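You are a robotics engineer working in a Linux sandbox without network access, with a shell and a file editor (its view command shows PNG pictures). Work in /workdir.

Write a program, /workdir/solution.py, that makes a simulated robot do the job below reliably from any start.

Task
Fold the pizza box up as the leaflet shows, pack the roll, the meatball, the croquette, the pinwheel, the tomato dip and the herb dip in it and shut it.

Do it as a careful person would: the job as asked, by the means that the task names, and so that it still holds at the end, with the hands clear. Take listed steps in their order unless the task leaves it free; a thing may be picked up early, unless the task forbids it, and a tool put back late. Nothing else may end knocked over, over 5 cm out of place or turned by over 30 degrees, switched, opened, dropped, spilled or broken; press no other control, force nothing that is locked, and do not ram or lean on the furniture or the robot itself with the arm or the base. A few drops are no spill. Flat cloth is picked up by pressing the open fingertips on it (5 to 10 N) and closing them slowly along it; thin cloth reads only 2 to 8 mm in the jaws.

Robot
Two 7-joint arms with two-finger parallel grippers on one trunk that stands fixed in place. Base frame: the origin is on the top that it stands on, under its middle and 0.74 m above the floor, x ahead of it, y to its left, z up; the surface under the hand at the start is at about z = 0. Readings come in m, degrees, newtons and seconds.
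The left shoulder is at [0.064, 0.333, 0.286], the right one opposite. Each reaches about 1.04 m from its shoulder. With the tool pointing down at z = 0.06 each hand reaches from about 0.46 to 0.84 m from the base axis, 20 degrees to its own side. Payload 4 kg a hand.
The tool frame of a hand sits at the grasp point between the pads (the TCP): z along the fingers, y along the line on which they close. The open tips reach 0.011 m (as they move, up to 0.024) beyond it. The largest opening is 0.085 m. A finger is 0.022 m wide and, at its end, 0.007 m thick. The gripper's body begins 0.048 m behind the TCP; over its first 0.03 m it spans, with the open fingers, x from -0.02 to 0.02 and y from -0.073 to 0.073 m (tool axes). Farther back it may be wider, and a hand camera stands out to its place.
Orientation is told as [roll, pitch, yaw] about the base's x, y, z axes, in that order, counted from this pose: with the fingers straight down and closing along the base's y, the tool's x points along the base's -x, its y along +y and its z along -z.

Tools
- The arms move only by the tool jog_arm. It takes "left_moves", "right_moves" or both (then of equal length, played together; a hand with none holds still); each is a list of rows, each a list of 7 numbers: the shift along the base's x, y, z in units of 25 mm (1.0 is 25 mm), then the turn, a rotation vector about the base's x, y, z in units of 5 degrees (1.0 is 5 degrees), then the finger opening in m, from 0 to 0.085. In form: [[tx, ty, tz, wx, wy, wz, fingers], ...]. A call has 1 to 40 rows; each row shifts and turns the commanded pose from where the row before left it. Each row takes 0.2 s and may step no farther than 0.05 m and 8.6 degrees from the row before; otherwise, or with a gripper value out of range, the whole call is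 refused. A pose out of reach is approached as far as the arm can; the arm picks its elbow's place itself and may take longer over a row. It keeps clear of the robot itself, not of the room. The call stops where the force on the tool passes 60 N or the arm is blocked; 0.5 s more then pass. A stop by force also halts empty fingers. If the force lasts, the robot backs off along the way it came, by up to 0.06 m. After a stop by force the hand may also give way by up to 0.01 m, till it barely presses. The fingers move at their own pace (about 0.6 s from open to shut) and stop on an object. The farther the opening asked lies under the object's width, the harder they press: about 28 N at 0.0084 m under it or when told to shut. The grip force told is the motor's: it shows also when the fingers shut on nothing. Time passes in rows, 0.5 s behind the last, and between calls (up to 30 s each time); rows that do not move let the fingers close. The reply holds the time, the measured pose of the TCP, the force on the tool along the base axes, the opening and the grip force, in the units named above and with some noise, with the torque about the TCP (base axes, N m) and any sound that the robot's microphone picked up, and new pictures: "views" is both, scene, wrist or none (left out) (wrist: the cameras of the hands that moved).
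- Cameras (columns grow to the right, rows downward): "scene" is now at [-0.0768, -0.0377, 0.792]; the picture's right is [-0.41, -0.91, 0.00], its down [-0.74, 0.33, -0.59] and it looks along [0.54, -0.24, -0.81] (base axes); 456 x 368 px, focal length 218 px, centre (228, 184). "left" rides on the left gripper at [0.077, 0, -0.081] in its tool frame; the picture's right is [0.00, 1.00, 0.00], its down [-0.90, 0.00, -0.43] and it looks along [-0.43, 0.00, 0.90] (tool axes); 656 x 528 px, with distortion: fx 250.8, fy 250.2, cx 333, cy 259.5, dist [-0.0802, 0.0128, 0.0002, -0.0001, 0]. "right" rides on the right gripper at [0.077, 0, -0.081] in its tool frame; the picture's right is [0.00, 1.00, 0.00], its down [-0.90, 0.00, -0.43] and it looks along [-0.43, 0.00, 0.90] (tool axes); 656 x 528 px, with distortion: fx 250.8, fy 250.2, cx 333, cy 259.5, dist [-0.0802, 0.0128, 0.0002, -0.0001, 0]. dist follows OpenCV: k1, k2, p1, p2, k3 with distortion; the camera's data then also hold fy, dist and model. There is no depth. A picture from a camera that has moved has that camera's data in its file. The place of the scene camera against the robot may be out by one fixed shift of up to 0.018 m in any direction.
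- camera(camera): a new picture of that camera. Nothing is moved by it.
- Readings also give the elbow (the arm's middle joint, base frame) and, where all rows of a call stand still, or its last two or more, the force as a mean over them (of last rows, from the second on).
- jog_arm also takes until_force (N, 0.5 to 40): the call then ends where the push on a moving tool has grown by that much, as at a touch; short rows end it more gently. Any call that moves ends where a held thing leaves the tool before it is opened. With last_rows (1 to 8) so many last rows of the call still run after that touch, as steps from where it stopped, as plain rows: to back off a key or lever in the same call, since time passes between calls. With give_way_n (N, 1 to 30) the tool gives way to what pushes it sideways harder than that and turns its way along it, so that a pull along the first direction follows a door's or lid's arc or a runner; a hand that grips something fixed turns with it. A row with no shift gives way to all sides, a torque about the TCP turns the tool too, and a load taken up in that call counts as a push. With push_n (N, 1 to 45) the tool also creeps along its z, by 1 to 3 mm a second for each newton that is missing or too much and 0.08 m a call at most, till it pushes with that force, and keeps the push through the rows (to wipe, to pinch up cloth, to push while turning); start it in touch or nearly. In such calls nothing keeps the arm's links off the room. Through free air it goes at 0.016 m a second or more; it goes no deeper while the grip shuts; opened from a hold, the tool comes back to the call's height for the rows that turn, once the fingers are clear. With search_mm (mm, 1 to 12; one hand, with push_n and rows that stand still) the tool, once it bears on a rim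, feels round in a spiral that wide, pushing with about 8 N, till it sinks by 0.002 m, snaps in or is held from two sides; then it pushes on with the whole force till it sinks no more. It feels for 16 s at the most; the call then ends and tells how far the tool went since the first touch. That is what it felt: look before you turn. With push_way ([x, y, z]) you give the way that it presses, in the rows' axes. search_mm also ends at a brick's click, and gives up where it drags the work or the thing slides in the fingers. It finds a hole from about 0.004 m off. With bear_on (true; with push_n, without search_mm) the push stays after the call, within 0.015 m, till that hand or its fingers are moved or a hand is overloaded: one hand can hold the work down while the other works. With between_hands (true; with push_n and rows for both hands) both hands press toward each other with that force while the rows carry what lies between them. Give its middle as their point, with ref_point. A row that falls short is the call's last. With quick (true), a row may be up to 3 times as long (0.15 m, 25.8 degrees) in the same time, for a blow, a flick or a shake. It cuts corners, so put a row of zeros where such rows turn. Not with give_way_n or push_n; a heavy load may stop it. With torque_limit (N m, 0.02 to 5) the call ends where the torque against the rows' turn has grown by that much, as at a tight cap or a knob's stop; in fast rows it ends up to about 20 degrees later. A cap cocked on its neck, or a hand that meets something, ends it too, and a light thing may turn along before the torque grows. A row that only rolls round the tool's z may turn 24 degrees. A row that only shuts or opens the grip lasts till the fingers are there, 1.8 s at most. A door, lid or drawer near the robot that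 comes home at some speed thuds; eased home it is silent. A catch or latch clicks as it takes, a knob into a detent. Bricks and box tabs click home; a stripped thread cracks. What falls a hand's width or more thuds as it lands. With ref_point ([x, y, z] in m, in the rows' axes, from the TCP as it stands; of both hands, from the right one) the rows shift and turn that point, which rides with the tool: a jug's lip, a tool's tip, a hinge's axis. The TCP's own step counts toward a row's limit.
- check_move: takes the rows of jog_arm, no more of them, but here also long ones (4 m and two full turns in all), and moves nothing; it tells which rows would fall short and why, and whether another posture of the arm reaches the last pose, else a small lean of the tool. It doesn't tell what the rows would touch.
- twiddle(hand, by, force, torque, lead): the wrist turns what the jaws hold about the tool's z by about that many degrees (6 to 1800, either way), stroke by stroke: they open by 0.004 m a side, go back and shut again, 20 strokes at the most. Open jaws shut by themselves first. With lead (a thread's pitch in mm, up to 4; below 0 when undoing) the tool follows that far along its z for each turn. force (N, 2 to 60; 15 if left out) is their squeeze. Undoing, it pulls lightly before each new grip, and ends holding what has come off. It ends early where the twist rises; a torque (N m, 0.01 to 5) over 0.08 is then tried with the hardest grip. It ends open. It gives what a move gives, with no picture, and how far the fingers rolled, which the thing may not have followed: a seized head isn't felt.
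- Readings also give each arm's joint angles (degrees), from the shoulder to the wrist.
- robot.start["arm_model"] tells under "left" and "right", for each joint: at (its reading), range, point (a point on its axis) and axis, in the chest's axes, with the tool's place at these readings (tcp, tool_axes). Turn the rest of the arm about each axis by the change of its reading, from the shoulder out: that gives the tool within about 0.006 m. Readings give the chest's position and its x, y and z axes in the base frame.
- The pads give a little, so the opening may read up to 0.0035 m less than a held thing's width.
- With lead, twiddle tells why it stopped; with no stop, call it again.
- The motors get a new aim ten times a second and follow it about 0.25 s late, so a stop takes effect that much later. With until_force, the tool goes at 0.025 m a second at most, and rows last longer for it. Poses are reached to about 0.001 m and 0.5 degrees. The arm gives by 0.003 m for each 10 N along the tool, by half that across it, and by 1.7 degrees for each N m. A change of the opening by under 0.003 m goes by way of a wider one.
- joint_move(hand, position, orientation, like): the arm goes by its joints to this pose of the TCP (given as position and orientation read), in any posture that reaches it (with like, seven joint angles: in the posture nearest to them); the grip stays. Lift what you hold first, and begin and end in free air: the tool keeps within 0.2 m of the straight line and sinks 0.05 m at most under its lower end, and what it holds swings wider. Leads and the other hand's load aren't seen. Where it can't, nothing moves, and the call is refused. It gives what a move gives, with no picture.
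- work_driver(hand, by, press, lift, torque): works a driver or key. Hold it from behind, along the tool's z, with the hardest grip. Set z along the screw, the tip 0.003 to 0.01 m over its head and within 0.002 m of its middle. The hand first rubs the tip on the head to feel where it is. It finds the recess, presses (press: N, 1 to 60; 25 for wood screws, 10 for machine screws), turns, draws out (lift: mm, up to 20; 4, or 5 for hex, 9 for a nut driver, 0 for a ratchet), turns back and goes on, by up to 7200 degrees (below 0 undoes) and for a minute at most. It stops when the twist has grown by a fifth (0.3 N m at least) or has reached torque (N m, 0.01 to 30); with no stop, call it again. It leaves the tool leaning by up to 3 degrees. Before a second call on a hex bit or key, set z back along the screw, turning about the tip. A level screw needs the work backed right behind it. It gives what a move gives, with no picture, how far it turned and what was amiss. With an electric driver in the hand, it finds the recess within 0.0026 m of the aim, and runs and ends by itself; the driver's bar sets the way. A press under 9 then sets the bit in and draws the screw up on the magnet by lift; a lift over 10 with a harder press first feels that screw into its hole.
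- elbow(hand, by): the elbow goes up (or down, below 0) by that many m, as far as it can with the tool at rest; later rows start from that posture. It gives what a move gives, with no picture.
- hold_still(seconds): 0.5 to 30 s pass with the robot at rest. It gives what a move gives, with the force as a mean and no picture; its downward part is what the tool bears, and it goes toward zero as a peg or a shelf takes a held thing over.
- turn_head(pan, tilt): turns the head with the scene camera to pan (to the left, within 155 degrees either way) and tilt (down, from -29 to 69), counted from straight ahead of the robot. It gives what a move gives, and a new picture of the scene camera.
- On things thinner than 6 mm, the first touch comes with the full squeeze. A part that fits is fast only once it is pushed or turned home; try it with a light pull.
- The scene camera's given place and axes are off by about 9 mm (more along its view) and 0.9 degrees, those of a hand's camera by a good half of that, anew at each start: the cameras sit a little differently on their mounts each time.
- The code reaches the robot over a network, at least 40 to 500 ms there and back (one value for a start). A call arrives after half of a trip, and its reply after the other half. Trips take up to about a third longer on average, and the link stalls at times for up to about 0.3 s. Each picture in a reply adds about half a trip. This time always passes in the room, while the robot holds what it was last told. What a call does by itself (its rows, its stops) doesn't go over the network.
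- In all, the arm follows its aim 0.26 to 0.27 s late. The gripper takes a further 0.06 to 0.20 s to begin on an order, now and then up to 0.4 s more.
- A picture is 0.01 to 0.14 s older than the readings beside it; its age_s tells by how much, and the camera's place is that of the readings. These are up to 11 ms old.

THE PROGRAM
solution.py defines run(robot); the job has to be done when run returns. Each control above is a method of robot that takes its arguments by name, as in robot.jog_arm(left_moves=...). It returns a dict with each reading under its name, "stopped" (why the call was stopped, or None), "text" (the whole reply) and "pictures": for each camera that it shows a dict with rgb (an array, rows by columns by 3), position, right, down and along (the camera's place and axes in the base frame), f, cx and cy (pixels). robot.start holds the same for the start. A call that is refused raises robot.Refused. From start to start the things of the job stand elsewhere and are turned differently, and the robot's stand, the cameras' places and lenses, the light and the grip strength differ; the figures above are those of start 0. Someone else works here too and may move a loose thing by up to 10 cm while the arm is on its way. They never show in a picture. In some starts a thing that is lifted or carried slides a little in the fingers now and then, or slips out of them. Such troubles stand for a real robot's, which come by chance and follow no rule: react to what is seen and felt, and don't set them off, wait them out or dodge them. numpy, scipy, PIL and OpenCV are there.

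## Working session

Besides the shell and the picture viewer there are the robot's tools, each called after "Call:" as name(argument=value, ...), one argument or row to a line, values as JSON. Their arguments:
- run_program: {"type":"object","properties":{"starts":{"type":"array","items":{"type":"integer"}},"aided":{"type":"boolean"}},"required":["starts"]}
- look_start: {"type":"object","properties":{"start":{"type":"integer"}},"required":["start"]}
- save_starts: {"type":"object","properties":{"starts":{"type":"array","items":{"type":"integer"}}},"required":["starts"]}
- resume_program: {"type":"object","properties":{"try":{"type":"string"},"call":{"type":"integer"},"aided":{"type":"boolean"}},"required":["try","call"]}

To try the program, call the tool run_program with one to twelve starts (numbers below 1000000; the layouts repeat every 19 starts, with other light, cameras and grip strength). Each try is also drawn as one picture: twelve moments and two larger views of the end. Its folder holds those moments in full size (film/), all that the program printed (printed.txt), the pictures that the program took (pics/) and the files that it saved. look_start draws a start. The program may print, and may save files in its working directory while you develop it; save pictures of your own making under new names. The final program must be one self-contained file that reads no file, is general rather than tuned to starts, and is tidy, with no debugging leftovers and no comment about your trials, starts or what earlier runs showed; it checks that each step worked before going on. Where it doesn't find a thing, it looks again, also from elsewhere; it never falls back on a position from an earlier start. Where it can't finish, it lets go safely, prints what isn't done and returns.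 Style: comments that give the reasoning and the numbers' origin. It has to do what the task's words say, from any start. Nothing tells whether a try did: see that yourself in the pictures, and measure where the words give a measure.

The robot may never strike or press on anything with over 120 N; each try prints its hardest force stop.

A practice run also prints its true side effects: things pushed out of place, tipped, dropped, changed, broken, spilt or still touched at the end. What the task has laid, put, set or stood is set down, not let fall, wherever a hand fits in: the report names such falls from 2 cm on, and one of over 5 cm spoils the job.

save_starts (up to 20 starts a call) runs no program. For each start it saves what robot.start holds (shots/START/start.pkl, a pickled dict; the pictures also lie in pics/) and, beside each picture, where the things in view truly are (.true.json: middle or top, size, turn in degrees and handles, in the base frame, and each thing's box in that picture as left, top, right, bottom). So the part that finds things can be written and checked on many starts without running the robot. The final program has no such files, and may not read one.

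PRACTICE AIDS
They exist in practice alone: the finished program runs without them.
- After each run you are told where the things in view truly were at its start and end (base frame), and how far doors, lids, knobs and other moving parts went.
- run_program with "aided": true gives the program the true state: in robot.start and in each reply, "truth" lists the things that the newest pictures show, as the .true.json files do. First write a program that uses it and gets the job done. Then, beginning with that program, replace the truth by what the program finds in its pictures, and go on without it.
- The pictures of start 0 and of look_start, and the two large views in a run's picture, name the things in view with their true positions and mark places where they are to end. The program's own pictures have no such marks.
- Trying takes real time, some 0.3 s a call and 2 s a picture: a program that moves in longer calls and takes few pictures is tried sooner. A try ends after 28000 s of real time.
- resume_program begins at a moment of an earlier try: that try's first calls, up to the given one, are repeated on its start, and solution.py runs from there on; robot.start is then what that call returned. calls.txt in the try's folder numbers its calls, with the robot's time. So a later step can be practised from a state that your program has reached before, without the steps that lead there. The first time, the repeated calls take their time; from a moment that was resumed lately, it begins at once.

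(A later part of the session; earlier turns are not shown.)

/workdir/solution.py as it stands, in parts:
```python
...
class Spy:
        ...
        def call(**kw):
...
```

View /workdir/runs/050_start17/film.png

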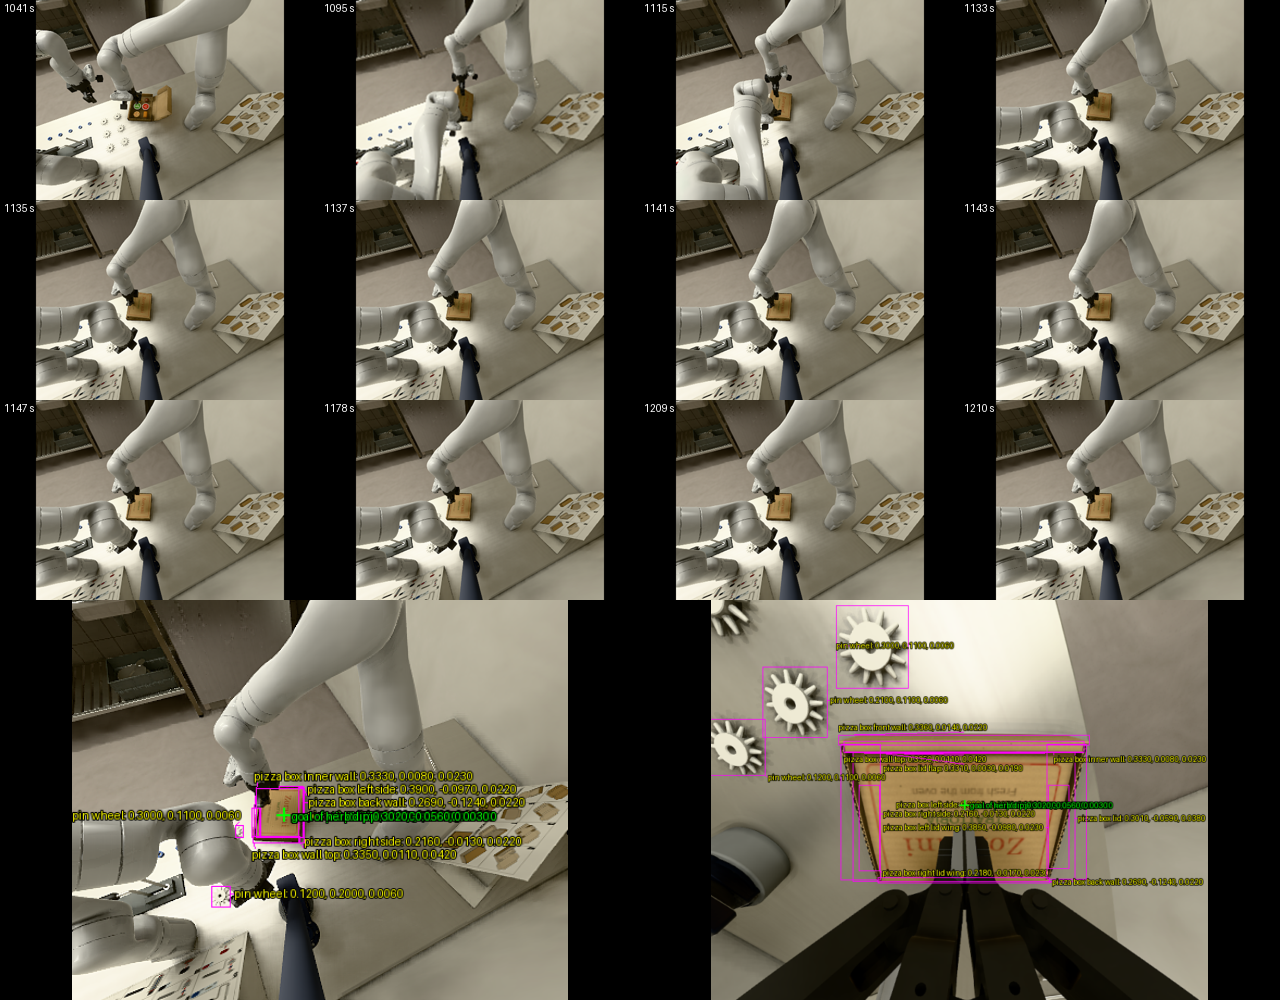

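```bash
cd /workdir && mkdir -p old && cp -r src dev old/ && cat > src/a_geometry.py <<'E'
"""Fold a pizza box from its flat blank, pack six things in it and shut it.

Lengths are in mm, angles in degrees and forces in N throughout.
"""
import itertools
import re
from collections import namedtuple

import cv2
import numpy as np
from scipy import ndimage, sparse
from scipy.sparse.csgraph import dijkstra
from scipy.spatial.transform import Rotation


class Failed(Exception):
    """A step did not work."""


# ---------------------------------------------------------------- geometry

HANDS = ("left", "right")
OTHER = {"left": "right", "right": "left"}
OPEN = 85.0
X, Y, Z = np.eye(3)

# tip: the point midway between the fingertips' ends; R: the tool's axes; w: the opening.
# The fields may also be arrays that hold many poses.
Pose = namedtuple("Pose", "tip R w")


def vec(*values):
    return np.array(values, float)


def sind(angle):
    return np.sin(np.radians(angle))


def cosd(angle):
    return np.cos(np.radians(angle))


def dot(a, b):
    return np.einsum("...i,...i", a, b)


def norm(v):
    return np.sqrt(dot(v, v))


def unit(v):
    return v / np.maximum(norm(v), 1e-9)[..., None]


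def wrap(angle):
    return (angle + 180) % 360 - 180


def azimuth(v):
    return np.degrees(np.arctan2(v[1], v[0]))


def turn(axis, angle=1.0):
    return Rotation.from_rotvec(np.multiply.outer(angle, axis), degrees=True).as_matrix()


def turn_between(first, second):
    return Rotation.from_matrix(second @ first.T).as_rotvec(degrees=True)


def down(camera, lean=0.0, toward=0.0):
    """Fingers down, the camera on the side `camera`, the wrist leaning to the side `toward`."""
    return turn(vec(-sind(toward), cosd(toward), 0), lean) @ turn(Z, camera) @ np.diag([1.0, -1.0, -1.0])


def tip_reach(w):
    """Fingertips beyond the TCP: 11 open, 24 shut, on the arc of a 57.5 mm link."""
    return np.sqrt(57.5 ** 2 - (w / 2 - 5.5) ** 2) - 33.0


def tcp_of(pose):
    return pose.tip - pose.R[..., 2] * np.asarray(tip_reach(pose.w))[..., None]


def with_opening(pose, w):
    """The same TCP with another opening."""
    return Pose(tcp_of(pose) + pose.R[:, 2] * tip_reach(w), pose.R, w)


def shifted(pose, by):
    return pose._replace(tip=pose.tip + by)


def raised(pose, z):
    """The pose lifted straight up until the fingertips are at least that high."""
    return shifted(pose, Z * np.maximum(z - pose.tip[..., 2:], 0))


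def blend(a, b, t):
    return Pose(a.tip + (b.tip - a.tip) * t, turn(turn_between(a.R, b.R), t) @ a.R, a.w + (b.w - a.w) * t)


def stack(poses):
    return poses if isinstance(poses, Pose) else Pose(*(np.array(field, float) for field in zip(*poses)))


def disc(radius):
    return cv2.getStructuringElement(cv2.MORPH_ELLIPSE, (2 * int(radius) + 1,) * 2)


class Frame:
    """A frame turned about the vertical."""

    def __init__(self, origin=(0, 0), yaw=0.0):
        self.origin = vec(*origin, 0)[:3]
        self.yaw = wrap(yaw)
        self.R = turn(Z, yaw)

    def point(self, local):
        return np.asarray(local, float) @ self.R.T + self.origin

    def local(self, point):
        return (np.asarray(point, float) - self.origin) @ self.R

    def pose(self, tip, R, w=0.0):
        return Pose(self.point(tip), self.R @ R, w)

    def child(self, origin, yaw=0.0):
        return Frame(self.point(vec(*origin, 0)[:3]), self.yaw + yaw)


E
cat > src/b_arms.py <<'E'
# ---------------------------------------------------------------- the arms

# From robot.start["arm_model"] with all joints at zero: a ball shoulder, an elbow and a ball wrist.
UPPER_ARM, FOREARM, WRIST_TO_TCP = 420.8, 314.3, 309.5
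SIDE = {"left": 1, "right": -1}
SHOULDER = {hand: vec(60, 330 * SIDE[hand], 285.8) for hand in HANDS}
JOINT_LIMITS = vec(170, 121, 170, 144, 165, 115, 163)

# Balls that cover a hand, as seen by the other hand's camera:
# x, y, the share of the opening that adds to y, z from the TCP when shut, radius.
FINGER_BALLS = np.array([(0, 4, .5, 13, 11), (0, 5, .5, -6, 13), (0, 16, .5, -26, 17),
                         (0, 34, .27, -45, 17), (0, 48, .1, -64, 16)])
HAND_BALLS = np.vstack([FINGER_BALLS, FINGER_BALLS * vec(1, -1, -1, 1, 1),
                        [(0, 0, 0, -68, 30), (0, 0, 0, -100, 41), (77, 0, 0, -92, 30), (55, 0, 0, -125, 25)],
                        [(0, 0, 0, z, 46) for z in (-140, -182, -225, -267, -WRIST_TO_TCP)]])
FOREARM_SHARES = np.linspace(0, 6 / 7, 7)[:, None]
UPPER_ARM_SHARES = np.linspace(.4, .88, 5)[:, None]
RADII = np.r_[HAND_BALLS[:, 4], [48] * len(FOREARM_SHARES), [52] * len(UPPER_ARM_SHARES)]

# Balls (x, y, z, radius) that cover the arms' feet, the head's post with its foot, and the head.
BODY = np.array([(60, 330 * s, z, r) for s in (1, -1)
                 for z, r in ((0, 50), (45, 50), (90, 50), (135, 50), (180, 50), (230, 55), (286, 66))]
                + [(0, 0, 0, 57), (0, 0, 45, 57), (0, 0, 85, 50), (58, 0, 103, 30), (-100, 0, 790, 100)]
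                + [(-5 - .14 * h, 0, 100 + h, 30) for h in range(0, 640, 40)], float)


def link_balls(hand, elbow, pose):
    """The middles of the balls that cover an arm; their radii are RADII."""
    x, y, share, z, _ = HAND_BALLS.T
    w = np.asarray(pose.w)[..., None]
    pulled_back = (tip_reach(0) - tip_reach(w)) * np.abs(2 * share)
    local = np.stack(np.broadcast_arrays(x, y + share * w, z - pulled_back), -1)
    on_hand = tcp_of(pose)[..., None, :] + local @ np.swapaxes(pose.R, -1, -2)
    elbow, wrist = elbow[..., None, :], on_hand[..., -1:, :]
    return np.concatenate([on_hand, elbow + FOREARM_SHARES * (wrist - elbow),
                           SHOULDER[hand] + UPPER_ARM_SHARES * (elbow - SHOULDER[hand])], -2)


def postures(hand, poses):
    """Joint angles, covering balls and spare reach for each pose, with the elbow straight up."""
    poses = stack(poses)
    shoulder, side, tool = SHOULDER[hand], SIDE[hand], poses.R[..., 2]
    wrist = tcp_of(poses) - WRIST_TO_TCP * tool
    span, line = norm(wrist - shoulder), unit(wrist - shoulder)
    along = (UPPER_ARM ** 2 - FOREARM ** 2 + span ** 2) / (2 * span)
    off = np.sqrt(np.maximum(UPPER_ARM ** 2 - along ** 2, 1))
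    elbow = shoulder + along[..., None] * line + off[..., None] * unit(Z - line * line[..., 2:])
    upper, fore = unit(elbow - shoulder), unit(wrist - elbow)
    hinge, wrist_hinge = unit(np.cross(Z, line)), unit(np.cross(fore, tool))

    def angle(a, b, axis):
        return np.degrees(np.arctan2(dot(np.cross(a, b), axis), dot(a, b)))

    joints = np.stack([-side * angle(Y, hinge, Z), angle(Z, upper, hinge), 0 * span, angle(upper, fore, hinge),
                       side * angle(hinge, wrist_hinge, fore), angle(fore, tool, wrist_hinge),
                       side * angle(wrist_hinge, -poses.R[..., 1], tool)], -1)
    return joints, link_balls(hand, elbow, poses), UPPER_ARM + FOREARM - span


def arm_at(hand, joints, w):
    """Forward kinematics: the elbow's place and the hand's pose."""
    q = joints * vec(-SIDE[hand], 1, SIDE[hand], 1, SIDE[hand], 1, SIDE[hand]) + vec(0, 0, 0, 0, 0, 0, 180)
    upper = Rotation.from_euler("ZY", q[..., :2], degrees=True).as_matrix()
    fore = upper @ Rotation.from_euler("ZY", q[..., 2:4], degrees=True).as_matrix()
    tool = fore @ Rotation.from_euler("ZYZ", q[..., 4:], degrees=True).as_matrix()
    elbow = SHOULDER[hand] + UPPER_ARM * upper[..., 2]
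    tip = elbow + FOREARM * fore[..., 2] + (WRIST_TO_TCP + tip_reach(w)) * tool[..., 2]
    return elbow, Pose(tip, tool, w + 0 * tip[..., 0])


def gaps(balls, obstacles):
    """For each posture's balls, the smallest gap to the obstacle balls (x, y, z, radius)."""
    centres = obstacles[:, :3]
    squares = dot(balls, balls)[..., None] + dot(centres, centres) - 2 * balls @ centres.T
    return ((np.sqrt(np.maximum(squares, 0)) - obstacles[:, 3]).min(-1) - RADII).min(-1)


def as_obstacle(balls):
    return np.c_[balls.reshape(-1, 3), np.resize(RADII, balls.size // 3)]


def swept(hand, poses):
    """The room that an arm takes up in these poses, as obstacle balls."""
    return as_obstacle(postures(hand, poses)[1])


class Arms:
    """Moves the two arms and keeps track of the poses that they were told."""

    def __init__(self, robot, room):
        self.robot = robot
        self.room = room
        self.reply = robot.start
        self.told = {hand: self.measured(hand) for hand in HANDS}
        self.clicks = 0

    def measured(self, hand):
        R = Rotation.from_euler("xyz", self.reply[hand + "_orientation"], degrees=True).as_matrix() @ down(180)
        w = self.reply[hand + "_width"] * 1000
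        return Pose(np.array(self.reply[hand + "_position"]) * 1000 + R[:, 2] * tip_reach(w), R, w)

    def joints(self, hand):
        return np.array(self.reply[hand + "_joint angles"])

    def force(self, hand):
        return np.array(self.reply[hand + "_contact_force"])

    def elbow(self, hand):
        return np.array(self.reply[hand + "_elbow"]) * 1000

    def balls(self, hand):
        return as_obstacle(link_balls(hand, self.elbow(hand), self.measured(hand)))

    def ease(self, hand, poses, avoid=None, bent=12):
        """For each pose the smallest margin, mm or about as many degrees, to any limit or obstacle."""
        joints, balls, spare = postures(hand, poses)
        margins = [((JOINT_LIMITS - np.abs(joints)) * vec(1, 1, 1, 4, 1, 2, 1)).min(-1),
                   (self.room.clearance(balls) - RADII).min(-1),
                   # A nearly straight wrist or elbow makes the joints race.
                   2 * (joints[..., 5] - bent), spare - 12]
        return np.min(margins + ([] if avoid is None else [gaps(balls, avoid)]), 0)

    def send(self, paths, **options):
        """One call with a pose for each row. Returns why it stopped, if it did."""
        for hand, path in paths.items():
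            options[hand + "_moves"] = [
                np.r_[(tcp_of(pose) - tcp_of(last)) / 25, turn_between(last.R, pose.R) / 5,
                      np.clip(pose.w, 0, OPEN) / 1000].tolist() for last, pose in zip([self.told[hand]] + path, path)]
        self.reply = self.robot.jog_arm(**options)
        self.told.update({hand: path[-1] for hand, path in paths.items()})
        self.clicks += sum(heard.count("click") for heard in re.findall("heard:.*", self.reply["text"]))
        short = "out of reach" in self.reply["text"]
        # Rows count from the commanded pose, which a stop sets back to where the hands are.
        for hand in HANDS if self.reply["stopped"] else paths if short else ():
            self.told[hand] = with_opening(self.measured(hand), self.told[hand].w)
        return self.reply["stopped"] or ("a pose was out of reach" if short else None)

    def play(self, paths):
        """Go through equally long paths of one pose a row."""
        while any(paths.values()):
            aims = dict(self.told)
            stopped = self.send({hand: path[:40] for hand, path in paths.items()})
            if not stopped:
                paths = {hand: path[40:] for hand, path in paths.items()}
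            elif "left the tool" in stopped:
                # Card that both fingers touch counts as held, so leaving it ends the call. Go on from there,
                # and let a hand that was pressing take up its push again.
                done = int(re.search(r"row (\d+)", stopped + " row 40").group(1))
                rest = {hand: paths[hand][min(done, len(paths[hand]) - 1):] if hand in paths else [aims[hand]]
                        for hand in HANDS}
                count = max(map(len, rest.values()))
                paths = {hand: [blend(self.told[hand], path[0], t)._replace(w=path[0].w) for t in (.25, .5, .75)]
                         + path + path[-1:] * (count - len(path) + 1) for hand, path in rest.items()}
            else:
                raise Failed("a move was stopped: %s" % stopped)

    def move(self, hand, *poses, pace=25.0, rest=0):
        """Straight lines that start and end gently, at up to `pace` mm a row."""
        path, last = [], self.told[hand]
        for pose in poses:
            length, angle = norm(pose.tip - last.tip), norm(turn_between(last.R, pose.R))
            count = int(max(1.5 * length / pace, angle / 5, np.sqrt(length / 1.5), np.sqrt(angle))) + 1
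            path += [blend(last, pose, t * t * (3 - 2 * t)) for t in np.arange(1, count + 1) / count]
            last = pose
        self.play({hand: path + path[-1:] * rest})

    def trace(self, hand, poses, pace=5.0, rest=2):
        """Through the poses at an even pace, for work in contact. Rows at rest give a mean force."""
        self.trace_both({hand: poses}, pace, rest)

    def trace_both(self, routes, pace=5.0, rest=2):
        paths = {hand: [self.told[hand]] for hand in routes}
        for poses in zip(*routes.values()):
            legs = [(path[-1], pose) for path, pose in zip(paths.values(), poses)]
            count = int(max(max(norm(b.tip - a.tip) / pace, norm(turn_between(a.R, b.R)) / 4) for a, b in legs)) + 1
            for path, (a, b) in zip(paths.values(), legs):
                path += [blend(a, b, t) for t in np.arange(1, count + 1) / count]
        self.play({hand: path[1:] + path[-1:] * rest for hand, path in paths.items()})

    def grip(self, hand, w):
        """Set the opening with the TCP at rest; returns the opening reached."""
        self.play({hand: [with_opening(self.told[hand], w)] * 3})
        return self.measured(hand).w

    def swing(self, hand, pose):
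        """A move by the joints, which ends with the elbow straight up."""
        orientation = Rotation.from_matrix(pose.R @ down(180).T).as_euler("xyz", degrees=True)
        try:
            self.reply = self.robot.joint_move(hand=hand, position=(tcp_of(pose) / 1000).tolist(),
                                               orientation=orientation.tolist(),
                                               like=postures(hand, pose)[0].tolist())
        except self.robot.Refused:
            self.trace(hand, [Pose(*fields) for fields in zip(*self.way(hand, [self.told[hand], pose]))], pace=25)
            return
        self.told[hand] = pose
        if self.reply["stopped"]:
            self.told[hand] = with_opening(self.measured(hand), pose.w)
            raise Failed("a move was stopped: %s" % self.reply["stopped"])

    @staticmethod
    def way(hand, stops):
        """The poses along joint moves through these stops."""
        joints = postures(hand, stops)[0]
        legs = [np.linspace(a, b, int(np.max(np.abs(b - a) / vec(2, 2, 2, 3, 5, 4, 10))) + 3)[1:]
                for a, b in zip(joints, joints[1:])]
        return arm_at(hand, np.vstack(legs), stops[0].w)[1]

    def travel(self, hand, goal, floor, avoid=()):
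        """Go through free air to the goal with the fingertips over `floor`, clear of the other arm."""
        start = self.told[hand]
        goal = goal._replace(w=start.w)
        if norm(goal.tip - start.tip) + norm(turn_between(start.R, goal.R)) < 1:
            return
        avoid = np.vstack([self.balls(OTHER[hand]), *avoid])
        wanted = min(12, self.ease(hand, [start, goal], avoid).min() - 3)
        random = np.random.default_rng(0)
        best_margin, best = -np.inf, None
        for attempt in range(600):
            # First the direct way, then ever wider detours from both of its ends.
            spread = min(15 + 3 * attempt, 150)
            detours = [shifted(pose, random.normal(0, spread, 3) * vec(1, 1, 0) * random.uniform()
                               + Z * random.uniform(0, 2 * spread)) for pose in (start, goal)] if attempt else []
            if detours and self.ease(hand, detours, avoid).min() < wanted:
                continue
            way = self.way(hand, [start] + detours + [goal])
            margin = min(self.ease(hand, way, avoid, -90).min(), way.tip[:, 2].min() - floor + 20)
            if margin > best_margin:
                best_margin, best = margin, detours + [goal]
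            if margin >= wanted:
                break
        if best_margin < min(wanted, 0):
            raise Failed("no free way for the %s arm" % hand)
        for pose in best:
            self.swing(hand, pose)


E
mv src/e_job.py old/e_job_v1.py
cat > dev/s1.py <<'E'
import pickle
class Room0:
    def clearance(self,p):
        d=(norm(p[...,None,:]-BODY[:,:3])-BODY[:,3]).min(-1)
        return np.minimum(d,630-p[...,0])
def run(robot):
    a=Arms(robot,Room0()); out=[]
    def keep(r,tag):
        for c,p in r['pictures'].items():
            q=dict(p); q['rgb']=cv2.imencode('.png',p['rgb'])[1]
            out.append(dict(tag=tag,name=c,cam=q,truth=r.get('truth'),reply={k:v for k,v in a.reply.items() if k not in('pictures','truth')}))
    keep(robot.start,'start')
    try:
        a.trace_both({h:[raised(a.told[h],350)._replace(w=0)] for h in HANDS},pace=12)
        def P(h,x,y,c): return Pose(vec(x,y*SIDE[h],350),down(c*SIDE[h]),0)
        for h in HANDS: a.travel(h,P(h,340,400,-90),350)
        for pan in (-50,50,0):
            a.reply=robot.turn_head(pan=pan,tilt=62); keep(a.reply,f'pan{pan}')
        for h in HANDS:
            keep(robot.camera(camera=h),'p0')
            for i,p in enumerate(((450,250,10),(380,-60,-90),(250,-20,180),(450,60,60))):
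                a.travel(h,P(h,*p),350); keep(robot.camera(camera=h),f'p{i+1}')
            a.travel(h,P(h,340,400,-90),350)
    finally:
        pickle.dump(out,open('survey.pkl','wb'))
E
cat src/*.py dev/s1.py > solution.py && python3 - <<'P'
exec(open('/workdir/solution.py').read())
import types,time
a=Arms(types.SimpleNamespace(start=pickle.load(open('/workdir/shots/0/start.pkl','rb'))),Room0())
def P(h,x,y,c): return Pose(vec(x,y*SIDE[h],350),down(c*SIDE[h]),0)
for h in HANDS:
    ps=[P(h,*p) for p in ((340,400,-90),(450,250,10),(380,-60,-90),(250,-20,180),(450,60,60))]
    print(a.ease(h,ps).round(), postures(h,ps)[0].round()[:,6], a.way(h,ps).tip[:,2].min(), postures(h,ps[0])[0].round())
    print(arm_at(h,a.joints(h),85)[1].tip-a.measured(h).tip, a.balls(h).shape)
P
```

```text
[50. 50. 42. 45. 47.] [104. -22.  39. 118. -95.] 349.99999999999983 [-14.  -3.   0.  97.   0.  86. 104.]
[0.51476078 1.79203235 0.61412644] (31, 4)
[50. 50. 42. 45. 47.] [104. -22.  39. 118. -95.] 349.99999999999983 [-14.  -3.   0.  97.  -0.  86. 104.]
[-2.38763236  3.09256251  1.99833047] (31, 4)
```

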